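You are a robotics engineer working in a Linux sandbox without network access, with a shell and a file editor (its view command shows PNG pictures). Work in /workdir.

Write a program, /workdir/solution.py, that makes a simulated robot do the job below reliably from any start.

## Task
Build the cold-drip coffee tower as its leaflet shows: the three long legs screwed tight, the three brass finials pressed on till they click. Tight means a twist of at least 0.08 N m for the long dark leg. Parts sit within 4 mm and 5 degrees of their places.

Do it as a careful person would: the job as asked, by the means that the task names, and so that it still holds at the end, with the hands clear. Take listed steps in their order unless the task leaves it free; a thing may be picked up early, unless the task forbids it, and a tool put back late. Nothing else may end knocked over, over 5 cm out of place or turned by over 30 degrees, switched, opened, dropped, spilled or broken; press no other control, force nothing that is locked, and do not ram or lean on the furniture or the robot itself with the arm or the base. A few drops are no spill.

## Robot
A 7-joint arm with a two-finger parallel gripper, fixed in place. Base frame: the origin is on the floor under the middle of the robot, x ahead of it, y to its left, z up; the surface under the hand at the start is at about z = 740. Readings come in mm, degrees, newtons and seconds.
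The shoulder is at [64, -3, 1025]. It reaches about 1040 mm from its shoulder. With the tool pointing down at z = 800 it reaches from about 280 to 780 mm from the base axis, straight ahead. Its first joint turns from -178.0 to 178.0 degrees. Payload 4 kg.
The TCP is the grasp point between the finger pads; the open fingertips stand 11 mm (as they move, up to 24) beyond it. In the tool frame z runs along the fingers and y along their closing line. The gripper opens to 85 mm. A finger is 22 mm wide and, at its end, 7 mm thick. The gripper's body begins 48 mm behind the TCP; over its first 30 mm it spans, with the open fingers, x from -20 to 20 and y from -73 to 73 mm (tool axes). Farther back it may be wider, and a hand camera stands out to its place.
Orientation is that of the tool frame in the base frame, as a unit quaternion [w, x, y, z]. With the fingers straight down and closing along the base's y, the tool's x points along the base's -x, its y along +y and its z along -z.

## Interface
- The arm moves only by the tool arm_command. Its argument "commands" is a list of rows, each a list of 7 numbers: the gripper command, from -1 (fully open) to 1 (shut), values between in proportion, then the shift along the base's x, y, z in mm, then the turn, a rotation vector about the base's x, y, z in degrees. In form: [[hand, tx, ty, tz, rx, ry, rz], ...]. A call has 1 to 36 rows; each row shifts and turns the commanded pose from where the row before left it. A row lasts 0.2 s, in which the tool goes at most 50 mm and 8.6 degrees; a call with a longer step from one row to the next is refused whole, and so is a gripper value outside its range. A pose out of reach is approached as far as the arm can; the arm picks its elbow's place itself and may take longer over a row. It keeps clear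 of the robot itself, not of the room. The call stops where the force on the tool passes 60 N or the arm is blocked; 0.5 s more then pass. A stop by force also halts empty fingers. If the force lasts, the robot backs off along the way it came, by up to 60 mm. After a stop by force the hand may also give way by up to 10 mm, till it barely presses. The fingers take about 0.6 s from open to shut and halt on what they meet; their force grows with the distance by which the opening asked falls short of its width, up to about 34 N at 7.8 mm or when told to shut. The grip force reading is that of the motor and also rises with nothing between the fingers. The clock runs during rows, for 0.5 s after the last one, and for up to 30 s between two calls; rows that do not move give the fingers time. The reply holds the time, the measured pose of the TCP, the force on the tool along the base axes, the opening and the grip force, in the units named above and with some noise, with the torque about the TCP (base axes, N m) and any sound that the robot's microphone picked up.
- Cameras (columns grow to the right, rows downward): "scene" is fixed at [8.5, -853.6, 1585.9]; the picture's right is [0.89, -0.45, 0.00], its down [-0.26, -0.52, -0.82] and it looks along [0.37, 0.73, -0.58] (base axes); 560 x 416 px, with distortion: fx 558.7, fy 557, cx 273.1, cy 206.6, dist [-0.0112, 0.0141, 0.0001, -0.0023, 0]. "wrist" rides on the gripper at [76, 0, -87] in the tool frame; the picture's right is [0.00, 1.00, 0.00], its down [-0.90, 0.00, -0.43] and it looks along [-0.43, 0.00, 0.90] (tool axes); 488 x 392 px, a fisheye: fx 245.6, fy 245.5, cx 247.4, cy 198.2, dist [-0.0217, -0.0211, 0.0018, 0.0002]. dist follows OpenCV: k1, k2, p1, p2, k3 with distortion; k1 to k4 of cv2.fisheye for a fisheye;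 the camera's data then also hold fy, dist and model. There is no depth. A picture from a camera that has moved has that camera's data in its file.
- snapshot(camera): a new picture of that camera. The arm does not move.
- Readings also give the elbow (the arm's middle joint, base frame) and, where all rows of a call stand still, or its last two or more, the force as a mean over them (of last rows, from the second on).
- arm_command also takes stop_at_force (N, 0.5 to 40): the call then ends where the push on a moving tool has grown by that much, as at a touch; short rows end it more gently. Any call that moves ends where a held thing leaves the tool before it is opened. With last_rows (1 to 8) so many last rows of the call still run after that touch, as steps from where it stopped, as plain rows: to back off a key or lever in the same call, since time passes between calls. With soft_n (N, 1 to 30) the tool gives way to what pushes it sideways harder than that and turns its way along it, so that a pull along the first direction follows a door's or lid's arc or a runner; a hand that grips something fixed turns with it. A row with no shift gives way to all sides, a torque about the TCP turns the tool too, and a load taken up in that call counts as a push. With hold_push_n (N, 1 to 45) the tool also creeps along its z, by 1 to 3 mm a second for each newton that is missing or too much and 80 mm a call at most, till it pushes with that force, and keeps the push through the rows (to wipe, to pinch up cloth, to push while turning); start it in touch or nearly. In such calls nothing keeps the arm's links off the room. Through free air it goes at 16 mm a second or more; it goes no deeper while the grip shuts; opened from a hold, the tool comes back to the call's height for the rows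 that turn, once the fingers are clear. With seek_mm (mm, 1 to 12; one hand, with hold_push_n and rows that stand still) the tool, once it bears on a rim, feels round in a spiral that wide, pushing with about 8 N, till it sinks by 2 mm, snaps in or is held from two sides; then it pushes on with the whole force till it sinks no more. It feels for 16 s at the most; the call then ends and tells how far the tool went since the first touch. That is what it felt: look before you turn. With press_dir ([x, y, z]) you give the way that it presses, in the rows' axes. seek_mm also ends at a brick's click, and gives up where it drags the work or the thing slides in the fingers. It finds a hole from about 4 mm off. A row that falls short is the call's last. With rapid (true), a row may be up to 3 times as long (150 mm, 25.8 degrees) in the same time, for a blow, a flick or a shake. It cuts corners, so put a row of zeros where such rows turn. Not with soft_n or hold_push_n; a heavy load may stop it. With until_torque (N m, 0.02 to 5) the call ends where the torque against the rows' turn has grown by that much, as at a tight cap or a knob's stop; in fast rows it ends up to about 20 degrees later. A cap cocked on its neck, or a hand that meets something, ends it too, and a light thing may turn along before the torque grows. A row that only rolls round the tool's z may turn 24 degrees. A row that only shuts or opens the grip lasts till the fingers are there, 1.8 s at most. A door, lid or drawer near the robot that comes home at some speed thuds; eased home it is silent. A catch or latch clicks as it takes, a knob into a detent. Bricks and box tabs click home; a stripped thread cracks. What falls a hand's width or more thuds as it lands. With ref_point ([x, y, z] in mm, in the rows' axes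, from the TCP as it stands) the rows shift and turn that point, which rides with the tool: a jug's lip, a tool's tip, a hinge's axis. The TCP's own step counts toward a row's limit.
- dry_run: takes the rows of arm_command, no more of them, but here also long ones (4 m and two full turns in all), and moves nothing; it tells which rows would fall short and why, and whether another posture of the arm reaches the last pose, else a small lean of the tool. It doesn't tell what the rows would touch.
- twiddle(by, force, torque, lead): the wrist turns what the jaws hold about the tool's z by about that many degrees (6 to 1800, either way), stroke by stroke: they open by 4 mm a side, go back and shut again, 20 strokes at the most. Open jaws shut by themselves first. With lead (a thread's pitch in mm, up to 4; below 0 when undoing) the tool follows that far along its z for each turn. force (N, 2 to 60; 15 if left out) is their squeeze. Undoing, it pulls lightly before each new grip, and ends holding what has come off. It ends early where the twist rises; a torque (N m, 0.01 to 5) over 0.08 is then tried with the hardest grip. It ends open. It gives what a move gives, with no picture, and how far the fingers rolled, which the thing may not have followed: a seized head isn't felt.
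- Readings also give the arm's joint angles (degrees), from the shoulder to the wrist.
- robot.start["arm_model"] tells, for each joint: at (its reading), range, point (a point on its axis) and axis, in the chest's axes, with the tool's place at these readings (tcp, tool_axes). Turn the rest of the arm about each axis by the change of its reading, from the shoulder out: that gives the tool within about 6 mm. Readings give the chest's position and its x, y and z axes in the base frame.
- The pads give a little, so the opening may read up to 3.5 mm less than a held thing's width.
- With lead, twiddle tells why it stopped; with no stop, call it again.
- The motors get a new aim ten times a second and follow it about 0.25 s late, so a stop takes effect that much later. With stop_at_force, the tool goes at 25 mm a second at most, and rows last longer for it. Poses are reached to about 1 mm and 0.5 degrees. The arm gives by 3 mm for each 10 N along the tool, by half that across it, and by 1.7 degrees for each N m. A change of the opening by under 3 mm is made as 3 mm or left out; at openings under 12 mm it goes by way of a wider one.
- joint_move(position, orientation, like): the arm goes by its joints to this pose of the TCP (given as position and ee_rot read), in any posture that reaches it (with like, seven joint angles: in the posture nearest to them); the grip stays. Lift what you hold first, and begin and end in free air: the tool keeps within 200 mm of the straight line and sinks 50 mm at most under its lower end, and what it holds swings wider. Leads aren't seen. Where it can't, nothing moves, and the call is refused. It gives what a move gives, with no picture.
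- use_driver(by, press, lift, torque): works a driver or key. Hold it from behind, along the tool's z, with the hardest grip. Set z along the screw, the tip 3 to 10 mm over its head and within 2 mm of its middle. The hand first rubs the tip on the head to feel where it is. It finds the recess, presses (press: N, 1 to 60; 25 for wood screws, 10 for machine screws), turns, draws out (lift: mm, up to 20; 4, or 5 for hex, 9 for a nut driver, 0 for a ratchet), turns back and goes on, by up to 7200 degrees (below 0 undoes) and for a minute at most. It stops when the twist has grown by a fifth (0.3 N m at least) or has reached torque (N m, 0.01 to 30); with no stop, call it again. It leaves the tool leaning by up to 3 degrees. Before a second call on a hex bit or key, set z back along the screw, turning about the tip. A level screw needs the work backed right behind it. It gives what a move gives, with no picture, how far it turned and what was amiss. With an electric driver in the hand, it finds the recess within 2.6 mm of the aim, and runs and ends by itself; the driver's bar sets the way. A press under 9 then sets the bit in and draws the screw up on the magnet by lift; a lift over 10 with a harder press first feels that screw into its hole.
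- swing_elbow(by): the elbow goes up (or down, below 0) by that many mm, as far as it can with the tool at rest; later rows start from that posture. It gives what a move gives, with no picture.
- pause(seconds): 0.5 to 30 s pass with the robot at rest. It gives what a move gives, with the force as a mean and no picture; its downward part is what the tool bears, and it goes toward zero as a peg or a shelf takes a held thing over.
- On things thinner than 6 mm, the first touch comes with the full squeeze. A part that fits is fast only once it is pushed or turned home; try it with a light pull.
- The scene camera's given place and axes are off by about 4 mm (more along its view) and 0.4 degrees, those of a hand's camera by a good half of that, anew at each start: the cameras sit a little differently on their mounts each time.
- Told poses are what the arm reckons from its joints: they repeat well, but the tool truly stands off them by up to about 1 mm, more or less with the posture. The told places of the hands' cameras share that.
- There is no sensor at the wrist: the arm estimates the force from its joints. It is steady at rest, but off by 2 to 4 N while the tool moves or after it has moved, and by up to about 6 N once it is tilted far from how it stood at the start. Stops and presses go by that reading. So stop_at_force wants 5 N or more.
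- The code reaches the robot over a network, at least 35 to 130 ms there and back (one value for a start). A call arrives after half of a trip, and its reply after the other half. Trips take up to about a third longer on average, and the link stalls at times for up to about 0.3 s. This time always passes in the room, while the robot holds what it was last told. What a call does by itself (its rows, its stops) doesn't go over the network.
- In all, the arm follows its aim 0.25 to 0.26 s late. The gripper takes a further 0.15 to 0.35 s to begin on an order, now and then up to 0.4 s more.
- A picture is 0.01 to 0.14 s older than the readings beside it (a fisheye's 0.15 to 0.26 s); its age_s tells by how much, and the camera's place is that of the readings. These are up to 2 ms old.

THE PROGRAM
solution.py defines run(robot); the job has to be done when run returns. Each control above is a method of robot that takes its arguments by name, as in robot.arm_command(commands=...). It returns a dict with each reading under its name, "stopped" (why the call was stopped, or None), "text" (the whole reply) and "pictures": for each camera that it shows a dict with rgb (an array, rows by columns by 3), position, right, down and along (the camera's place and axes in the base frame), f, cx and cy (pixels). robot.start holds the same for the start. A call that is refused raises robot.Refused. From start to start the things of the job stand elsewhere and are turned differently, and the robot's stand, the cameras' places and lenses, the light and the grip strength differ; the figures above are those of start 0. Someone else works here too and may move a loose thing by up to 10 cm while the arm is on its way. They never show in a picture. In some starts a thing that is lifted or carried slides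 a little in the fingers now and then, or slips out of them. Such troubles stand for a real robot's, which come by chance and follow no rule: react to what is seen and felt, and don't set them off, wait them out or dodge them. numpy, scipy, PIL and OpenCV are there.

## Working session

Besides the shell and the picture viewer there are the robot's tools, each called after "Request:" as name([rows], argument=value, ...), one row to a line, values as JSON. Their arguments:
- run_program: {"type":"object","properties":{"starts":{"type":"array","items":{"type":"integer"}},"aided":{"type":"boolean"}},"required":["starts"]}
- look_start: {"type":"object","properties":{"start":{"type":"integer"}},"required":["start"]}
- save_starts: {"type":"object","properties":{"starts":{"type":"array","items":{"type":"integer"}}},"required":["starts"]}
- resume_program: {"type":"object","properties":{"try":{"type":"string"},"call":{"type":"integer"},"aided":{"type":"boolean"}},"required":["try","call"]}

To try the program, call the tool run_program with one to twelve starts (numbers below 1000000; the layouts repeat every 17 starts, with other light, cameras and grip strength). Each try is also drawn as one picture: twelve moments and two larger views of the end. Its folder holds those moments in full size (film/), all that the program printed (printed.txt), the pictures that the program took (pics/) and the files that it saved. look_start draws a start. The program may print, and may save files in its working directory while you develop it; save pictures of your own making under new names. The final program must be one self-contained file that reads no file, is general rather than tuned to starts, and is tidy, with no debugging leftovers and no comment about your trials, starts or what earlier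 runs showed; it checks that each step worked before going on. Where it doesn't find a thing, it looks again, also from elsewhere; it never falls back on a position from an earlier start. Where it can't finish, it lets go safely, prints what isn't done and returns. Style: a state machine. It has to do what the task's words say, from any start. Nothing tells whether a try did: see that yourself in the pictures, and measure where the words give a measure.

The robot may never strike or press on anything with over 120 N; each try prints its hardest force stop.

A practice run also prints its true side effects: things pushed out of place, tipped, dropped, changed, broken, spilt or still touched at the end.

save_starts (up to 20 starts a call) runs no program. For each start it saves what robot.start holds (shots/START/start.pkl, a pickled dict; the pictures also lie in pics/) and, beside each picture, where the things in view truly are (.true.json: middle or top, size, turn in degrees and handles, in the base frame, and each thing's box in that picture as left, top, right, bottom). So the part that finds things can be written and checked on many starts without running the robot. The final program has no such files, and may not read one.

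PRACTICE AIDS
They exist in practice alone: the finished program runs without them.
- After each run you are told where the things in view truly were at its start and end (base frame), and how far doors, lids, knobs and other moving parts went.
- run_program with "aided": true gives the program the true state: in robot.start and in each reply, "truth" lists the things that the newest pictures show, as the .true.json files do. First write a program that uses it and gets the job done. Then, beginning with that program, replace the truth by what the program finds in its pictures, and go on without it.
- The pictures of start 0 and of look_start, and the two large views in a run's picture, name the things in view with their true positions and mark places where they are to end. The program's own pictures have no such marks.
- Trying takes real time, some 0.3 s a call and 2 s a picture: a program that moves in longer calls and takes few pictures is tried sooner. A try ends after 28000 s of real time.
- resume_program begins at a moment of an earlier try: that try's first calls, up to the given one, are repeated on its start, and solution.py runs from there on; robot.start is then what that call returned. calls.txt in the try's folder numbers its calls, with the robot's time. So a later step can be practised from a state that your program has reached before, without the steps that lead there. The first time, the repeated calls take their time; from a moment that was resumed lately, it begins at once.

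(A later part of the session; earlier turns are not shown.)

View /workdir/tmp/a.png

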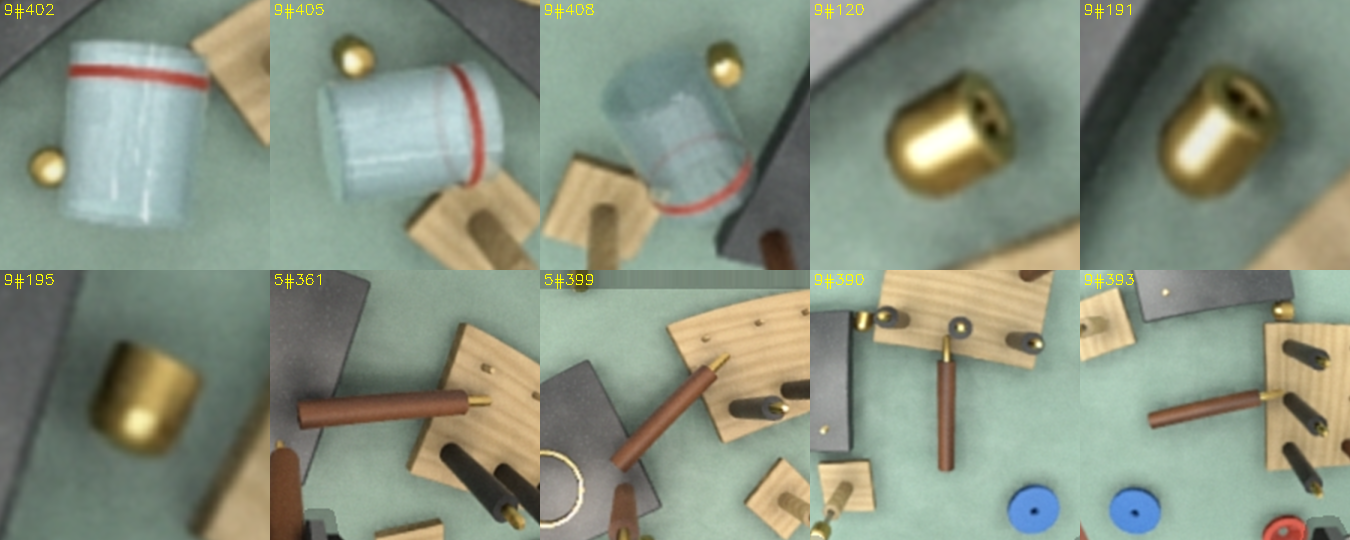

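```bash
cd /workdir; wc -l src/*; cat src/a_head.py src/b_shapes.py
```

```text
   88 src/a_head.py
  256 src/b_shapes.py
  242 src/c_sight.py
  219 src/d_arm.py
  146 src/e_scene.py
  100 src/f_plan.py
  397 src/g_job.py
 1448 total
"""Builds the cold-drip coffee tower. Lengths are in mm, angles in degrees, forces in newtons."""
from contextlib import suppress
from dataclasses import dataclass, field
from itertools import product

import cv2
import numpy as np
from scipy.ndimage import gaussian_filter1d
from scipy.spatial.transform import Rotation

UP = np.array([0.0, 0.0, 1.0])
TABLE = 740.0


class Trouble(Exception):
    """Something did not go as intended; the message says what was seen or felt."""


# ---------------------------------------------------------------- geometry

def unit(v):
    v = np.asarray(v, float)
    return v / (np.linalg.norm(v, axis=-1, keepdims=True) + 1e-12)


def wrap(angle):
    return (angle + 180.0) % 360.0 - 180.0


def heading(angle):
    a = np.radians(angle)
    return np.stack([np.cos(a), np.sin(a), 0 * a], -1)


def bearing(v):
    v = np.asarray(v, float)
    return np.degrees(np.arctan2(v[..., 1], v[..., 0]))


def turn(vector):
    """The rotation matrix of a rotation vector."""
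    return Rotation.from_rotvec(vector, degrees=True).as_matrix()


def turn_vector(matrix):
    return Rotation.from_matrix(matrix).as_rotvec(degrees=True)


def pointing_down(yaw, lean=0.0):
    """Tool axes with the camera's side toward `yaw` and the fingers swung that way by `lean`."""
    return turn(UP * yaw) @ turn([0, -lean, 0]) @ np.diag([1.0, -1.0, -1.0])


@dataclass
class Pose:
    p: np.ndarray
    R: np.ndarray = field(default_factory=lambda: np.eye(3))

    def __post_init__(self):
        self.p = np.array(self.p, float)

    def __call__(self, points):
        return np.asarray(points, float) @ self.R.T + self.p

    def __matmul__(self, other):
        return Pose(self(other.p), self.R @ other.R)

    def inverse(self):
        return Pose(-self.p @ self.R, self.R.T)

    def moved(self, shift):
        return Pose(self.p + shift, self.R)

    def at_height(self, z):
        return Pose([self.p[0], self.p[1], z], self.R)

    @property
    def yaw(self):
        return float(bearing(self.R[:, 0]))

    @property
    def tilt(self):
        return float(np.degrees(np.arccos(np.clip(self.R[2, 2], -1, 1))))


def standing(x, y, z, yaw=0.0):
    return Pose([x, y, z], turn(UP * yaw))


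# ---------------------------------------------------------------- shapes of the things

@dataclass
class Solid:
    """An upright block with rounded corners; with no half-sides it is a cylinder. One can see through its `hole`."""
    low: float
    high: float
    radius: float = 0.0
    half: tuple = (0.0, 0.0)
    centre: tuple = (0.0, 0.0)
    hole: float = 0.0

    def beside(self, points):
        """How far points lie outside of the block's footprint."""
        q = np.abs(points[..., :2] - self.centre) - self.half
        return np.linalg.norm(np.maximum(q, 0), axis=-1) + np.minimum(q.max(-1), 0) - self.radius

    def hides(self, points):
        return ((points[..., 2] > self.low) & (points[..., 2] < self.high) & (self.beside(points) < 0)
                & (np.hypot(points[..., 0], points[..., 1]) >= self.hole))

    def corners(self):
        return np.array([(*(np.multiply((i, j), self.half) + self.centre), z)
                         for i, j, z in product((1, -1), (1, -1), (self.low, self.high))])

    def skin(self, step=10.0):
        """Points on the block's walls and on its two ends."""
        if self.radius:
            outline = self.radius * heading(np.linspace(0, 360, max(8, int(6.3 * self.radius / step)), False))[:, :2]
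        else:
            corners = np.array([(1, 1), (-1, 1), (-1, -1), (1, -1), (1, 1)]) * self.half
            outline = np.vstack([np.linspace(a, b, int(np.linalg.norm(b - a) / step) + 1, False)
                                 for a, b in zip(corners, corners[1:])])
        levels = np.linspace(self.low, self.high, int((self.high - self.low) / step) + 2)
        rings = [(1.0, z) for z in levels] + [(k, z) for k in (0.66, 0.33) for z in (self.low, self.high)]
        return np.vstack([np.c_[outline * k + self.centre, np.full(len(outline), z)] for k, z in rings])


def block(x0, x1, y0, y1, low, high, hole=0.0):
    return Solid(low, high, half=((x1 - x0) / 2, (y1 - y0) / 2), centre=((x0 + x1) / 2, (y0 + y1) / 2), hole=hole)


def tube(low, high, radius, wall=2.5):
    return Solid(low, high, radius, hole=radius - wall)


def skin_of(solids, step=9.0):
    return np.vstack([solid.skin(step) for solid in solids])


# The outlines below give, for an eye at some place, points on an edge with the edge's direction and outward side.

@dataclass
class Hull:
    """The silhouette of the convex hull of some points, as far as it lies under the height `below`."""
    colour: str
    points: np.ndarray
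    count: int
    below: float = np.inf

    def edge(self, eye):
        rays = self.points - eye
        sight = unit(rays.mean(0))
        across = unit(np.cross(sight, (0.6, 0.8, 0.01)))
        flat = rays @ np.array([across, np.cross(sight, across)]).T / np.maximum(rays @ sight, 5)[:, None]
        order = cv2.convexHull((1000 * flat).astype(np.float32), returnPoints=False)[:, 0]
        order = np.r_[order, order[0]]
        run = np.r_[0, np.cumsum(np.linalg.norm(np.diff(flat[order], axis=0), axis=1))]
        side, share = np.divmod(np.interp((np.arange(self.count) + 0.5) / self.count * run[-1], run, range(len(run))), 1)
        first, last = self.points[order[side.astype(int)]], self.points[order[side.astype(int) + 1]]
        points, along = first + share[:, None] * (last - first), unit(last - first)
        out = unit(np.cross(along, points - eye))
        out *= np.sign(((points - self.points.mean(0)) * out).sum(1))[:, None]
        keep = points[:, 2] < self.below
        return points[keep], along[keep], out[keep]


def lathe(*profile, centre=(0.0, 0.0)):
    """Points on circles, each given as (radius, height)."""
    return np.vstack([radius * heading(np.arange(0, 360, 7.5)) + (*centre, z) for radius, z in profile])


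@dataclass
class Bore:
    """The outline of a round hole."""
    colour: str
    radius: float
    low: float
    high: float
    centre: tuple = (0.0, 0.0)

    def edge(self, eye):
        out = heading(np.linspace(0, 360, int(np.clip(2 * self.radius, 12, 56)), False))
        points = self.radius * out + (*self.centre, 0.0)
        points[:, 2] = np.where(((eye - points) * out).sum(1) < 0, self.low, self.high)
        return points, np.cross(UP, out), -out


@dataclass
class Band:
    """A thin coloured line round a glass."""
    colour: str
    radius: float
    height: float

    def edge(self, eye):
        out = heading(np.linspace(0, 360, 60, False))
        return self.radius * out + self.height * UP, np.cross(UP, out), out


def ring(inner, outer, centres=((0.0, 0.0),)):
    def region(xy):
        distances = [np.linalg.norm(xy - centre, axis=-1) for centre in centres]
        return np.any([(d >= inner) & (d <= outer) for d in distances], axis=0)
    return region


def rim_of(solid, inner, outer):
    def region(xy):
        distance = solid.beside(xy)
        return (distance >= inner) & (distance <= outer)
    return region


@dataclass(eq=False)
class Kind:
    """How a kind of thing is built, from the middle of its underside, and how it is told from others.

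    Each clue is (colour, height, region, share): so large a share of the region has that colour.
    """
    name: str
    solids: list
    outlines: list
    clues: list
    rests_at: float = TABLE
    turns: int = 0

    @property
    def height(self):
        return max(solid.high for solid in self.solids)

    @property
    def reach(self):
        return max(solid.radius + max(np.abs(solid.centre) + solid.half) for solid in self.solids)


STUDS = ((58.0, 0.0), (-35.0, -60.0), (-35.0, 60.0))
BASE_SLAB = block(-62.4, 85.5, -85.0, 85.0, 8.0, 21.2)
PLATE_SLAB = block(-49.8, 73.0, -74.9, 74.9, 0.0, 8.2, hole=24.0)
RACK_SLAB = block(-58.0, 58.0, -82.0, 82.0, 0.0, 14.0)
STAND_SLAB = block(-30.0, 30.0, -30.0, 30.0, 0.0, 12.0)

BASE = Kind(
    "base", [BASE_SLAB, tube(23, 31, 34)] + [Solid(23, 34, 2.5, centre=stud) for stud in STUDS],
    [Hull("grey", BASE_SLAB.corners(), 100), Hull("brass", lathe((33.8, 23), (33.8, 30.6)), 56), Bore("brass", 31, 23, 30.6)]
    + [Hull("brass", lathe((2.5, 23), (2.5, 34.2), centre=stud), 16) for stud in STUDS],
    [("brass", 27, ring(30, 34), 0.7), ("grey", 23, ring(40, 54), 0.8), ("grey", 23, rim_of(BASE_SLAB, -14, -4), 0.95),
     ("table", 16, rim_of(BASE_SLAB, 6, 16), 0.9)], turns=360)
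RACK = Kind(
    "rack", [RACK_SLAB], [Hull("wood", RACK_SLAB.corners(), 80)],
    [("wood", 14, rim_of(RACK_SLAB, -14, -3), 0.9), ("wood", 14, rim_of(RACK_SLAB, -60, -14), 0.6),
     ("table", 10, rim_of(RACK_SLAB, 6, 16), 0.85)], turns=180)
STAND = Kind(
    "stand", [STAND_SLAB, Solid(12, 72, 8)], [Hull("wood", STAND_SLAB.corners(), 60)],
    [("wood", 12, rim_of(STAND_SLAB, -14, -3), 0.9), ("table", 8, rim_of(STAND_SLAB, 6, 14), 0.85),
     ("wood", 55, ring(0, 5), 0.7)], turns=90)
LEAFLET = Kind(
    "leaflet", [block(32 * k - 4, 32 * k + 32, -215, 215, 0, 66 * (k + 1)) for k in range(4)], [],
    [("not table", 0, rim_of(block(6, 30, -200, 200, 0, 0), -99, 0), 0.98),
     ("white", 0, rim_of(block(2, 14, -200, 200, 0, 0), -99, 0), 0.7),
     ("table", 0, rim_of(block(-30, -6, -200, 200, 0, 0), -99, 0), 0.9),
     ("table", 0, ring(0, 10, ((6, -228), (6, 228))), 0.8)], turns=360)
PLATE = Kind(
    "walnut plate", [PLATE_SLAB],
    [Hull("walnut", PLATE_SLAB.corners(), 100), Bore("walnut", 24.1, 0, 8.2)]
    + [Bore("walnut", 4.5, 8, 8, stud) for stud in STUDS],
    [("walnut", 8, rim_of(PLATE_SLAB, -14, -3), 0.98), ("not walnut", 5, ring(0, 19), 0.95),
     ("walnut", 8, ring(29, 44), 0.95), ("not walnut", 5, rim_of(PLATE_SLAB, 5, 15), 0.95)], 758.0, 360)
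LEG = Kind(
    "long leg", [Solid(0, 115, 9), Solid(115, 141, 4)],
    [Hull("dark", lathe((8.85, 0), (8.85, 115)), 56, 114.9), Hull("brass", lathe((3.85, 119), (3.85, 137.7), (2.2, 141)), 20)],
    [("walnut", 108, ring(0, 5), 0.7), ("dark", 70, ring(0, 5), 0.8), ("dark", 30, ring(0, 5), 0.8),
     ("brass", 132, ring(0, 2.5), 0.5), ("not walnut", 90, ring(16, 22), 0.6)], 754.0)
POST = Kind(
    "short post", [Solid(0, 85, 9), Solid(85, 104, 4)],
    [Hull("black", lathe((8.8, 0), (8.8, 85)), 50, 84.9), Hull("brass", lathe((3.85, 87), (3.85, 100), (2.2, 104)), 18)],
    [("black", 72, ring(0, 5), 0.7), ("black", 45, ring(0, 5), 0.7), ("black", 20, ring(0, 5), 0.7),
     ("brass", 98, ring(0, 2.5), 0.4), ("not black", 60, ring(16, 22), 0.6)], 754.0)
BEAKER = Kind(
    "red banded beaker", [tube(0, 75, 29)], [Band("red line", 29.0, 62.9)],
    [("red line", 63, ring(27.5, 30.5), 0.45), ("not red line", 63, ring(0, 22), 0.9),
     ("not red", 63, ring(20, 36), 0.8), ("table", 20, ring(40, 54), 0.6)])
TANK = Kind(
    "blue banded tank", [tube(0, 12, 23.5), tube(12, 80, 30)], [Band("blue line", 30.0, 67.0)],
    [("blue line", 67, ring(28.5, 31.5), 0.45), ("not table", 10, ring(0, 20), 0.6),
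     ("not blue", 12, ring(0, 26), 0.8), ("table", 20, ring(40, 54), 0.6)])
CYLINDER = Kind(
    "green flanged cylinder", [tube(0, 58, 23.3), tube(20, 24, 29, 6)], [Hull("green", lathe((29, 20.1), (29, 24.1)), 60)],
    [("green", 22, ring(24, 28.5), 0.6), ("not green", 22, ring(34, 40), 0.9), ("not green", 22, ring(0, 16), 0.8)])
RED_LID = Kind(
    "red funnel lid", [Solid(0, 6, 26), Solid(6, 15, 29)],
    [Hull("red", lathe((26.2, 0), (29.1, 11), (29.1, 15)), 60), Bore("red", 5.9, 0, 0)],
    [("red", 13, ring(12, 26), 0.95), ("not red", 11, ring(35, 42), 0.9), ("table", 11, ring(37, 44), 0.3)])
BLUE_LID = Kind(
    "blue lid", [Solid(0, 6, 26), Solid(6, 15, 30)],
    [Hull("blue", lathe((26, 0), (30, 12), (30, 14.5)), 60), Bore("blue", 3.4, 13, 13)],
    [("blue", 15, ring(9, 27), 0.95), ("not blue", 11, ring(36, 43), 0.9), ("table", 11, ring(38, 45), 0.3)])
FILTER = Kind(
    "filter disc", [Solid(0, 6, 19), Solid(6, 56, 1.5), Solid(56, 70, 6.5)],
    [Hull("white", lathe((19.3, 5), (19.3, 5.5)), 44), Hull("not table", lathe((6.5, 56), (6.5, 66), (4, 70)), 24)],
    [("white", 5, ring(5, 16), 0.85), ("not white", 5, ring(23, 29), 0.9), ("table", 5, ring(24, 30), 0.6)])
FINIAL = Kind(
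    "brass finial", [Solid(0, 20, 9.5)], [Hull("shiny brass", lathe((9.15, 0), (9.15, 12.5), (7.8, 17.5), (5.8, 20)), 36)],
    [("brass", 10, ring(0, 7), 0.85), ("not brass", 10, ring(16, 22), 0.9), ("table", 10, ring(17, 24), 0.6)])
VALVE = Kind(
    "valve pin", [Solid(0, 88, 2.5), Solid(88, 105, 9)],
    [Hull("brass", lathe((9, 88), (9, 103), (7, 105)), 36), Hull("not table", lathe((2.5, 4), (2.5, 80)), 30, 79.9)],
    [("brass", 97, ring(0, 6), 0.8), ("not brass", 97, ring(15, 21), 0.6), ("wood", 0, ring(14, 26), 0.8)], 752.0)


@dataclass(eq=False)
class Thing:
    kind: Kind
    pose: Pose

    def obstacles(self):
        """Upright solids that take in the thing, each with its frame."""
        if self.pose.tilt < 6:
            return [(standing(*self.pose.p, self.pose.yaw), solid) for solid in self.kind.solids]
        frame = standing(*self.pose.p, bearing(self.pose.R[:, 2]))
        points = (frame.inverse() @ self.pose)(skin_of(self.kind.solids))
        return [(frame, block(*np.c_[points.min(0), points.max(0)].ravel()))]

    @property
    def middle(self):
        return self.pose((0, 0, self.kind.height / 2))


def fingertips(opening):
    """How far the fingertips stand beyond the TCP."""
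    return np.sqrt(57.15 ** 2 - (opening / 2 - 5.44) ** 2) - 32.9


def hand_solids(opening):
    """The gripper and its camera in the tool's frame."""
    pad, tip = opening / 2, fingertips(opening)
    solids = [Solid(-360, -255, 65), Solid(-255, -100, 47), Solid(-100, -72, 38), block(-30, 30, -42, 42, -100, -70),
              block(30, 92, -16, 16, -125, -80), block(30, 82, -48, 48, -172, -130), block(-56, -30, -25, 25, -125, -78)]
    for side in (1, -1):
        for depth, inner, outer, low, high in ((11, pad, pad + 8, tip - 30, tip), (13, pad, pad + 19, tip - 42, tip - 30),
                                               (20, pad + 2, pad + 31, tip - 60, tip - 40),
                                               (20, 10, max(pad + 31, 52), -95, tip - 60)):
            solids.append(block(-depth, depth, *sorted((side * inner, side * outer)), low, high))
    return solids
```

```bash
cd /workdir; cat src/c_sight.py src/d_arm.py
```

```text
# ---------------------------------------------------------------- seeing

def ramp(x, nothing, full):
    return np.clip((x - nothing) / (full - nothing), 0, 1)


def ridge(x):
    return cv2.morphologyEx(x, cv2.MORPH_TOPHAT, cv2.getStructuringElement(cv2.MORPH_ELLIPSE, (13, 13)))


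# How much a pixel has of each colour, from log(red / green), log(blue / green) and log(brightness),
# all taken against the green of the table.
COLOURS = {
    "table": lambda r, b, v: ramp(np.hypot(r, b), 0.08, 0.045),
    "red": lambda r, b, v: ramp(r, 0.52, 0.7),
    "blue": lambda r, b, v: ramp(b, 0.2, 0.34) * ramp(r, 0.12, 0.0),
    "green": lambda r, b, v: ramp(-r - b, 0.06, 0.17) * ramp(b, 0.0, -0.03),
    "white": lambda r, b, v: ramp(r, 0.06, 0.11) * ramp(r, 0.29, 0.23) * ramp(b, -0.07, -0.02) * ramp(v, -0.08, 0.1),
    "brass": lambda r, b, v: ramp(b, -0.03, -0.1) * ramp(r, 0.04, 0.1) * ramp(r, 0.42, 0.33),
    "shiny brass": lambda r, b, v: ramp(b, -0.03, -0.1) * ramp(r, 0.42, 0.33),
    "wood": lambda r, b, v: ramp(b, -0.07, -0.13) * ramp(r, 0.16, 0.23) * ramp(r, 0.42, 0.35) * ramp(v, -0.9, -0.6),
    "walnut": lambda r, b, v: ramp(r, 0.29, 0.36) * ramp(r, 0.8, 0.68) * ramp(v, 0.05, -0.15),
    "grey": lambda r, b, v: ramp(r, 0.05, 0.1) * ramp(r, 0.33, 0.27) * ramp(b, -0.08, -0.01) * ramp(v, 0.25, 0.05),
    "dark": lambda r, b, v: ramp(v, -0.05, -0.3) * ramp(r, 0.12, 0.22),
    "black": lambda r, b, v: ramp(v, -0.55, -0.8) * ramp(r, 0.38, 0.3),
    "red line": lambda r, b, v: ramp(ridge(r), 0.04, 0.13) * ramp(b, -0.09, -0.03),
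    "blue line": lambda r, b, v: ramp(ridge(b - r / 2), 0.05, 0.14) * ramp(b, 0.0, 0.06),
}


def sample(image, pixels, interpolation=cv2.INTER_LINEAR):
    pixels = np.asarray(pixels, np.float32)
    return cv2.remap(image, pixels[..., 0], pixels[..., 1], interpolation)


def opponents(rgb):
    return np.stack([rgb[..., 0] - rgb[..., 1], rgb[..., 2] - rgb[..., 1], rgb.mean(-1)], -1)


class View:
    """One picture of the wrist camera."""

    def __init__(self, picture, table_colour):
        self.picture = picture
        left, _, right = np.linalg.svd(np.array([picture["right"], picture["down"], picture["along"]], float).T)
        self.told = Pose(picture["position"], left @ right)
        self.camera = self.told
        rgb = picture["rgb"].astype(np.float32)
        soft = cv2.GaussianBlur(rgb, (0, 0), 0.7)
        red, green, blue = soft.transpose(2, 0, 1)
        table = (green > 1.06 * red) & (green > blue) & (green > 50)
        self.table_colour = np.median(soft[table], 0) if table.sum() > 4000 else table_colour
        self.hue = opponents(np.log((soft + 4) / (self.table_colour + 4))).astype(np.float16)
        rows, columns = np.indices(green.shape)
        self.open = np.zeros(green.shape, np.float32)
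        self.open[3:-3, 3:-3] = (np.hypot(columns - picture["cx"], rows - picture["cy"]) < 0.96 * picture["f"])[3:-3, 3:-3]
        self.colours = {}

    def mount(self, error):
        """Allows for the camera sitting off its told place by a shift and a turn."""
        self.camera = self.told @ Pose(error[:3], turn(error[3:]))

    def project(self, points, camera=None):
        x, y, z = np.moveaxis((camera or self.camera).inverse()(points), -1, 0)
        radius = np.hypot(x, y) + 1e-9
        angle = np.minimum(np.arctan2(radius, z), 1.5)
        k, square = self.picture["dist"], angle * angle
        scale = angle * (1 + square * (k[0] + square * (k[1] + square * (k[2] + square * k[3])))) / radius
        return np.stack([self.picture["f"] * x * scale + self.picture["cx"],
                         self.picture["fy"] * y * scale + self.picture["cy"]], -1)

    def hide(self, pose, solids):
        """Marks what these solids cover as unseen."""
        for solid in solids:
            points = pose(solid.skin(6.0))
            points = points[self.camera.inverse()(points)[:, 2] > 25]
            if len(points) > 2:
                hull = cv2.convexHull(np.round(self.project(points)).astype(np.int32))
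                cv2.fillConvexPoly(self.open, hull, 0)
                cv2.polylines(self.open, [hull], True, 0, 5)

    def colour(self, name, pixels):
        """How much of that colour there is at the pixels, from 0 to 1."""
        if name.startswith("not "):
            return 1 - self.colour(name[4:], pixels)
        if name not in self.colours:
            self.colours[name] = np.uint8(255 * COLOURS[name](*self.hue.astype(np.float32).transpose(2, 0, 1)))
        return sample(self.colours[name], pixels) / np.float32(255)

    def shows(self, points):
        return sample(self.open, self.project([points]))[0] > 0.99


class Chart:
    """The colours that several views show on level planes over a square patch of the table."""

    def __init__(self, views, centre, reach, cell=2.0):
        self.views, self.cell, self.layers = views, cell, {}
        count = 4 * int(np.ceil(reach / cell / 2))
        self.xy = self.grid(count) + np.asarray(centre)[:2]

    def grid(self, count):
        steps = (np.arange(count) - (count - 1) / 2) * self.cell
        return np.stack(np.meshgrid(steps, steps, indexing="ij"), -1)

    def layer(self, colour, z):
        """The mean of a colour over the views, and where any view shows that plane."""
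        if (colour, z) not in self.layers:
            coarse = cv2.resize(self.xy, None, fx=0.25, fy=0.25)
            points = np.dstack([coarse, np.full(coarse.shape[:2], z)])
            total = weights = 0
            for view in self.views:
                nearness = (400 / np.linalg.norm(points - view.camera.p, axis=-1)) ** 4
                lookup = cv2.resize(np.dstack([view.project(points), nearness]).astype(np.float32), None, fx=4, fy=4)
                weight = sample(view.open, lookup[..., :2]) * lookup[..., 2]
                total = total + weight * view.colour(colour, lookup[..., :2])
                weights = weights + weight
            seen = (weights > 0.03).astype(np.float32)
            self.layers[colour, z] = seen * total / (weights + 1e-6), seen
        return self.layers[colour, z]

    def likeness(self, kind, z, yaw):
        """For each cell, how well a thing of that kind standing there would explain the colours; 1 is very well."""
        product = 1.0
        for colour, height, region, share in kind.clues:
            kernel = region(self.grid(2 * int((kind.reach + 36) / self.cell) + 1) @ turn(UP * yaw)[:2, :2])
            margin = min(np.argmax(edge) for edge in (kernel.any(0), kernel.any(1), kernel.any(0)[::-1], kernel.any(1)[::-1]))
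            kernel = kernel[margin:len(kernel) - margin, margin:len(kernel) - margin].astype(np.float32)
            amount, seen = (cv2.filter2D(plane, -1, kernel / kernel.sum(), borderType=cv2.BORDER_CONSTANT)
                            for plane in self.layer(colour, z + height))
            met = np.maximum(amount, 0) / np.maximum(seen, 0.5) / share
            product = product * np.minimum(met, 0.8 + 0.2 * met)
        return product

    def find(self, kind, count=1, z=None, yaws=None, allowed=True):
        """The likeliest places of such things, as (likeness, pose)."""
        z = kind.rests_at if z is None else z
        yaws = np.arange(0.0, max(kind.turns, 1), 6.0) if yaws is None else np.asarray(yaws)
        scores = np.array([self.likeness(kind, z, yaw) for yaw in yaws])
        best, found = scores.max(0) * allowed, []
        for _ in range(count):
            cell = np.unravel_index(best.argmax(), best.shape)
            found.append((float(best[cell]), standing(*self.xy[cell], z, yaws[scores[:, cell[0], cell[1]].argmax()])))
            best = best * (np.linalg.norm(self.xy - self.xy[cell], axis=-1) > kind.reach + 8)
        return found


def blocked(points, eye, things):
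    """Which of the points are hidden from the eye by the things."""
    steps = np.r_[2:60:2.5, 60:240:5]
    rays = points[:, None] + unit(eye - points)[:, None] * steps[:, None]
    low, high = rays.min((0, 1)) - 120, rays.max((0, 1)) + 120
    hidden = np.zeros(len(points), bool)
    for thing in things:
        if (thing.pose.p > low).all() and (thing.pose.p < high).all():
            local = thing.pose.inverse()(rays)
            for solid in thing.kind.solids:
                hidden |= solid.hides(local).any(1)
    return hidden


def find_edges(view, pixels, normals, colour, search):
    """How far along each normal the edge of that colour lies, in pixels, and whether there is one."""
    steps = np.arange(-search - 5, search + 5.1, 0.5)
    line = pixels[:, None] + steps[:, None] * normals[:, None]
    along = normals[:, None, ::-1] * (1, -1)
    level = np.mean([sample(view.picture["rgb"], line + k * along, cv2.INTER_CUBIC) for k in (-1, 0, 1)], 0) / view.table_colour
    contrast = opponents(np.log(level + 0.05) if colour == "shiny brass" else level) * (1, 1, 0.35)
    member = np.mean([view.colour(colour, line + k * along) for k in (-1, 0, 1)], 0)
    if colour.endswith("line"):
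        tint = contrast[..., 0] if colour == "red line" else contrast[..., 1] - contrast[..., 0] / 2
        strength = np.maximum(gaussian_filter1d(tint, 3) - gaussian_filter1d(tint, 8), 0)
        belief = member
    else:
        strength = np.linalg.norm(gaussian_filter1d(contrast, 1.6, axis=1, order=1), axis=2)
        belief = np.maximum(np.roll(member, 4, 1) - np.roll(member, -4, 1), 0)
    peak = (strength >= np.roll(strength, 1, 1)) & (strength > np.roll(strength, -1, 1)) & (np.abs(steps) <= search)
    best = (peak * (belief + 0.15) * np.sqrt(strength) * (1 - 0.3 * (steps / (search + 5)) ** 2)).argmax(1)
    best, row = np.clip(best, 1, len(steps) - 2), np.arange(len(pixels))
    before, at, after = (strength[row, best + k] for k in (-1, 0, 1))
    offsets = steps[best] + 0.25 * (before - after) / np.minimum(before - 2 * at + after, -1e-9)
    found = peak[row, best] & (at > np.where(belief[row, best] > 0.25, 0.004, 0.015))
    return np.where(found, offsets, 0.0), found


@dataclass
class Match:
    """What fitting outlines to pictures gave: the things' shift, the camera's, and the points looked for and met."""
    change: Pose
    mount: np.ndarray
    shown: int
    met: int

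    def reaches(self, share=0.5):
        return self.met >= max(10, share * self.shown)


def match(views, things, others, pivot, spread, searches=(8, 5, 3, 2), mount_spread=(0,) * 6):
    """Shifts and turns a group of things about `pivot` till their outlines lie on the edges in the views.

    `spread` tells how far the group may be off, along and about the pivot's axes.
    """
    spread = np.r_[spread, mount_spread, 0.3]
    free, x = np.flatnonzero(spread), np.zeros(13)

    def change(state):
        return pivot @ Pose(state[:3], turn(state[3:6])) @ pivot.inverse()

    def pixels_of(view, points, state):
        return view.project(change(state)(points), view.camera @ Pose(state[6:9], turn(state[9:12])))

    for search in searches:
        slopes, offsets, shown = [np.zeros((0, len(free)))], [[]], 0
        for view in views:
            eye = change(x).inverse()(view.camera.p)
            for thing in things:
                for outline in thing.kind.outlines:
                    points, along, out = outline.edge(thing.pose.inverse()(eye))
                    if not len(points):
                        continue
                    points, along, out = thing.pose(points), along @ thing.pose.R.T, out @ thing.pose.R.T
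                    pixels = pixels_of(view, points, x)
                    normals = unit(pixels_of(view, points + 0.1 * along, x) - pixels)[:, ::-1] * (1, -1)
                    normals *= np.sign(((pixels_of(view, points + 0.1 * out, x) - pixels) * normals).sum(1))[:, None]
                    visible = sample(view.open, pixels[None])[0] > 0.99
                    if visible.any():
                        visible &= ~blocked(points + out, eye, [t for t in (*things, *others) if t is not thing])
                    offset, found = find_edges(view, pixels, normals, outline.colour, search)
                    slope = [((pixels_of(view, points, x + 0.01 * step) - pixels) * normals).sum(1) / 0.01
                             for step in np.eye(13)[free[:-1]]]
                    swells = np.full(len(points), float(not isinstance(outline, Band)))
                    slopes.append(np.array([*slope, swells]).T[visible & found])
                    offsets.append((offset - swells * x[12])[visible & found])
                    shown += int(visible.sum())
        slopes, offsets, step = np.vstack(slopes), np.concatenate(offsets), np.zeros(len(free))
        for scale in np.linspace(search / 2, max(0.5, search / 6), 6):
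            weighted = slopes.T / (1 + ((offsets - slopes @ step) / scale) ** 2)
            step = np.linalg.solve(weighted @ slopes + np.diag(spread[free] ** -2.0),
                                   weighted @ offsets - x[free] / spread[free] ** 2)
        x[free] += step
    return Match(change(x), x[6:12], shown, int((np.abs(offsets - slopes @ step) < 1.0).sum()))


# ---------------------------------------------------------------- moving

SHOULDER = np.array([60.0, 0.0, 1025.0])
UPPER_ARM, FOREARM, WRIST_TO_TCP = 420.8, 314.3, 309.5
CAMERA = np.array([76.0, 0.0, -87.0])
WIDE_OPEN = 85.0
CARRYING, EMPTY_HANDED = 35.0, 135.0


def posture(position, axes):
    """The seven joint angles, with the elbow up, for tool positions and axes (which broadcast)."""
    wrist = position - WRIST_TO_TCP * axes[..., 2] - SHOULDER
    distance, azimuth = np.linalg.norm(wrist, axis=-1), bearing(wrist)
    elbow = np.arccos(np.clip((distance ** 2 - UPPER_ARM ** 2 - FOREARM ** 2) / (2 * UPPER_ARM * FOREARM), -1, 1))
    shoulder = np.arccos(wrist[..., 2] / distance) - np.arctan2(FOREARM * np.sin(elbow), UPPER_ARM + FOREARM * np.cos(elbow))
    forearm = heading(azimuth) * np.sin(shoulder + elbow)[..., None] + UP * np.cos(shoulder + elbow)[..., None]
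    side = heading(azimuth + 90)
    x, z, under = axes[..., 0], axes[..., 2], np.cross(side, forearm)
    twist = np.arctan2(-(z * side).sum(-1), (z * under).sum(-1))
    bend = np.arccos(np.clip((z * forearm).sum(-1), -1, 1))
    hinge = side * np.cos(twist)[..., None] + under * np.sin(twist)[..., None]
    roll = np.arctan2((x * hinge).sum(-1), (x * np.cross(z, hinge)).sum(-1))
    return np.stack([azimuth, *np.degrees([shoulder, 0 * elbow, elbow, twist, bend, roll])], -1)


def slack(position, axes):
    """By how many degrees the tightest joint stays inside its working range; below 0 is out of reach."""
    _, _, _, elbow, twist, bend, roll = np.moveaxis(posture(position, axes), -1, 0)
    return np.min([elbow - 22, 138 - elbow, 112 - bend, bend - 12, 120 - np.abs(twist), 155 - np.abs(roll)], axis=0)


def forearm_skin(positions, axes):
    """Points on the underside of the forearm, for each tool pose."""
    azimuth, shoulder = posture(positions, axes).T[:2]
    pitch = np.radians(shoulder)[:, None]
    elbow = SHOULDER + UPPER_ARM * (heading(azimuth) * np.sin(pitch) + UP * np.cos(pitch))
    wrist = positions - WRIST_TO_TCP * axes[:, :, 2]
    side = heading(azimuth + 90)
    under = unit(np.cross(side, wrist - elbow))
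    return np.stack([wrist + share * (elbow - wrist) + 58 * (side * x + under * y)
                     for share in np.linspace(0, 0.8, 12) for x, y, _ in heading(np.arange(0, 181, 30))], 1)


def gaps(points, things):
    """For each solid of the things: how far points (..., N, 3) lie beside it and above it."""
    middle = points.mean(-2)[..., :2]
    for thing in things:
        for pose, solid in thing.obstacles():
            if solid.beside(pose.inverse()(np.insert(middle, 2, pose.p[2], axis=-1))).min() < 190:
                local = pose.inverse()(points)
                yield solid.beside(local), local[..., 2] - solid.high


def crowding(points, things):
    """A cost for how near the points come to things; 100 or more where they would touch."""
    cost = np.zeros(points.shape[:-2])
    for beside, above in gaps(points, things):
        gap = np.maximum(beside, above).min(-1)
        cost += 6 * np.maximum(1 - gap / 18, 0) ** 2 + 100 * (gap < 2.4)
    return cost


def pose_costs(poses, body, things, rise=0.0):
    """How unfit each tool pose is, for reach (also when raised by `rise`) and for room; 100 or more is impossible."""
    places, axes = np.array([pose.p for pose in poses]), np.array([pose.R for pose in poses])
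    room = np.minimum(slack(places, axes), slack(places + rise * UP, axes))
    cost = 100.0 * (room < 1) + 3 * np.maximum(1 - room / 22, 0) ** 2 + (posture(places, axes)[:, 6] / 100) ** 2
    usable = cost < 100
    if usable.any():
        places, axes = places[usable], axes[usable]
        points = places[:, None] + body @ axes.transpose(0, 2, 1)
        cost[usable] += (crowding(points, things) + crowding(forearm_skin(places, axes), things)
                         + 100 * (points[..., 2].min(1) < TABLE + 0.5))
    return cost


def split_axes(pose):
    """A tool pose as distance and azimuth from the shoulder, roll, and the swing of the fingers off the vertical."""
    azimuth = bearing(pose.p - SHOULDER)
    axes = turn(-UP * azimuth) @ pose.R
    swing = unit(np.cross(-UP, axes[:, 2])) * np.degrees(np.arccos(np.clip(-axes[2, 2], -1, 1)))
    return np.r_[np.linalg.norm((pose.p - SHOULDER)[:2]), azimuth, bearing((turn(-swing) @ axes)[:, 0]), swing]


def route(start, goal, body, things, floor):
    """Poses that take `body` (points in the tool's frame) over the things to `goal`, `floor` or more over the table.

    None if there are none.
    """
    first, last = split_axes(start), split_axes(goal)
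    count = int(max(np.linalg.norm(goal.p - start.p) / 14, abs(last[2] - first[2]) / 5, 3)) + 1
    index = np.arange(count)
    for inward in (0, 70, 140, 210):
        course = first + np.outer(index / index[-1], last - first)
        course[:, 0] -= inward * np.sin(np.pi * index / index[-1]).clip(0) ** 0.6
        places = SHOULDER * (1, 1, 0) + heading(course[:, 1]) * course[:, :1]
        axes = np.array([turn(UP * c[1]) @ turn(c[3:]) @ pointing_down(c[2]) for c in course])
        points = places[:, None] + body @ axes.transpose(0, 2, 1)
        lowest = points[..., 2].min(1)
        needed = TABLE + 15 - lowest
        for beside, above in gaps(points, things):
            needed = np.maximum(needed, np.where(beside < 12, 14 - above, 0).max(1))
        wished = np.maximum(needed, TABLE + floor - lowest)
        wished = (wished - 20 * np.maximum(np.abs(index[:, None] - index) - 2, 0)).max(1)
        wished = np.max([wished, start.p[2] - 20 * index, goal.p[2] - 20 * index[::-1]], 0)
        levels = wished[:, None] - np.arange(0, 300, 5)
        possible = (slack(places[:, None] + levels[..., None] * UP, axes[:, None]) > 0) & (levels >= needed[:, None])
        if possible.any(1).all():
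            return [Pose(place + z * UP, R) for place, z, R in zip(places, levels[index, possible.argmax(1)], axes)] + [goal]
    return None


class Arm:
    """The robot's controls, with the latest reading and what it has heard."""

    def __init__(self, robot):
        self.robot, self.reading = robot, robot.start
        self.asked = WIDE_OPEN
        self.heard = ""

    @property
    def pose(self):
        w, x, y, z = self.reading["ee_rot"]
        return Pose(self.reading["position"], Rotation.from_quat([x, y, z, w]).as_matrix())

    @property
    def opening(self):
        return self.reading["opening"]

    @property
    def force(self):
        return np.array(self.reading["wrist_force"])

    def note(self, reading):
        self.reading = reading
        self.heard += str(reading.get("heard") or "")

    def send(self, steps, **options):
        """Runs steps of shift and turn with the grip as it is; tells why they were stopped, if they were."""
        hand = float(np.clip(1 - 2 * self.asked / WIDE_OPEN, -1, 1))
        rows = [[hand, *map(float, step)] for step in steps]
        for first in range(0, len(rows), 36):
            self.note(self.robot.arm_command(commands=rows[first:first + 36], **options))
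            if self.reading["stopped"]:
                break
        return self.reading["stopped"]

    def rest(self, rows=2, **options):
        return self.send(np.zeros((rows, 6)), **options)

    def grip(self, opening):
        self.asked = min(opening, WIDE_OPEN)
        self.rest(1)

    def steps_to(self, poses, pace):
        """Steps through the poses, with a halt at each sharp corner."""
        steps, here, direction = [], self.pose, np.zeros(3)
        for pose in poses:
            step = np.r_[pose.p - here.p, turn_vector(pose.R @ here.R.T)]
            if steps and unit(step[:3]) @ direction < 0.7:
                steps.append(np.zeros(6))
            count = int(max(np.linalg.norm(step[:3]) / pace, np.linalg.norm(step[3:]) / 8)) + 1
            steps += [step / count] * count
            here, direction = pose, unit(step[:3])
        return steps

    def follow(self, poses, pace=30.0):
        """Moves through free air."""
        if self.send(self.steps_to(poses, pace) + [np.zeros(6)]):
            raise Trouble(f"the arm was stopped on its way: {self.reading['stopped']}")
        if np.linalg.norm(self.pose.p - poses[-1].p) > 12:
            raise Trouble("the arm fell short of its aim")

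    def rise(self, height, pace=15.0):
        """Goes straight up, by that much or as far as the arm reaches."""
        here, heights = self.pose, np.linspace(0, height, 12)
        within = slack(here.p + np.outer(heights, UP), here.R) > -3
        self.follow([here.moved(heights[within].max(initial=0) * UP)], pace)

    def settle(self, target, point=(0, 0, 0)):
        """Corrects till that point of the tool's frame is where it would be with the tool at `target`."""
        for _ in range(8):
            error, twist = target(point) - self.pose(point), turn_vector(target.R @ self.pose.R.T)
            askew = np.linalg.norm(twist) > 0.6
            if np.linalg.norm(error * (1, 1, 0.4)) < 0.35 and not askew:
                return
            step = np.r_[target.p - self.pose.p, twist] if askew else np.r_[error, 0, 0, 0]
            count = int(max(np.linalg.norm(step[:3]) / 15, np.linalg.norm(step[3:]) / 5)) + 1
            self.send([step * (1.0 if count > 1 else 0.7) / count] * count + [np.zeros(6)])

    def feel(self, shift, force=7.0, pace=1.0):
        """Moves by `shift` or till something is touched; tells whether it was."""
        count = int(np.linalg.norm(shift) / pace) + 1
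        return bool(self.send([np.r_[np.asarray(shift) / count, 0, 0, 0]] * count, stop_at_force=force))

    def press(self, force):
        self.rest(8, hold_push_n=force, press_dir=[0, 0, -1])

    def ease_off(self):
        """Takes back what the arm still presses down with."""
        self.send([(0, 0, 0.3 * max(self.force[2] - 2, 0), 0, 0, 0)])

    def twiddle(self, angle, torque):
        """Turns what stands between the fingers down its thread; tells how far, and whether the twist rose."""
        self.note(self.robot.twiddle(by=angle, force=20, torque=torque, lead=1.0))
        self.asked = self.opening
        return self.reading["fingers rolled"], "twist" in str(self.reading["stopped"])

    def raise_elbow(self):
        if abs(self.reading["joint angles"][2]) > 20:
            self.note(self.robot.swing_elbow(by=300))

    def unfold(self, pose):
        """Goes by the joints to the pose, in the posture that the rest of the job uses."""
        x, y, z, w = Rotation.from_matrix(pose.R).as_quat().tolist()
        self.note(self.robot.joint_move(position=pose.p.tolist(), orientation=[w, x, y, z],
                                        like=posture(pose.p, pose.R).tolist()))
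```

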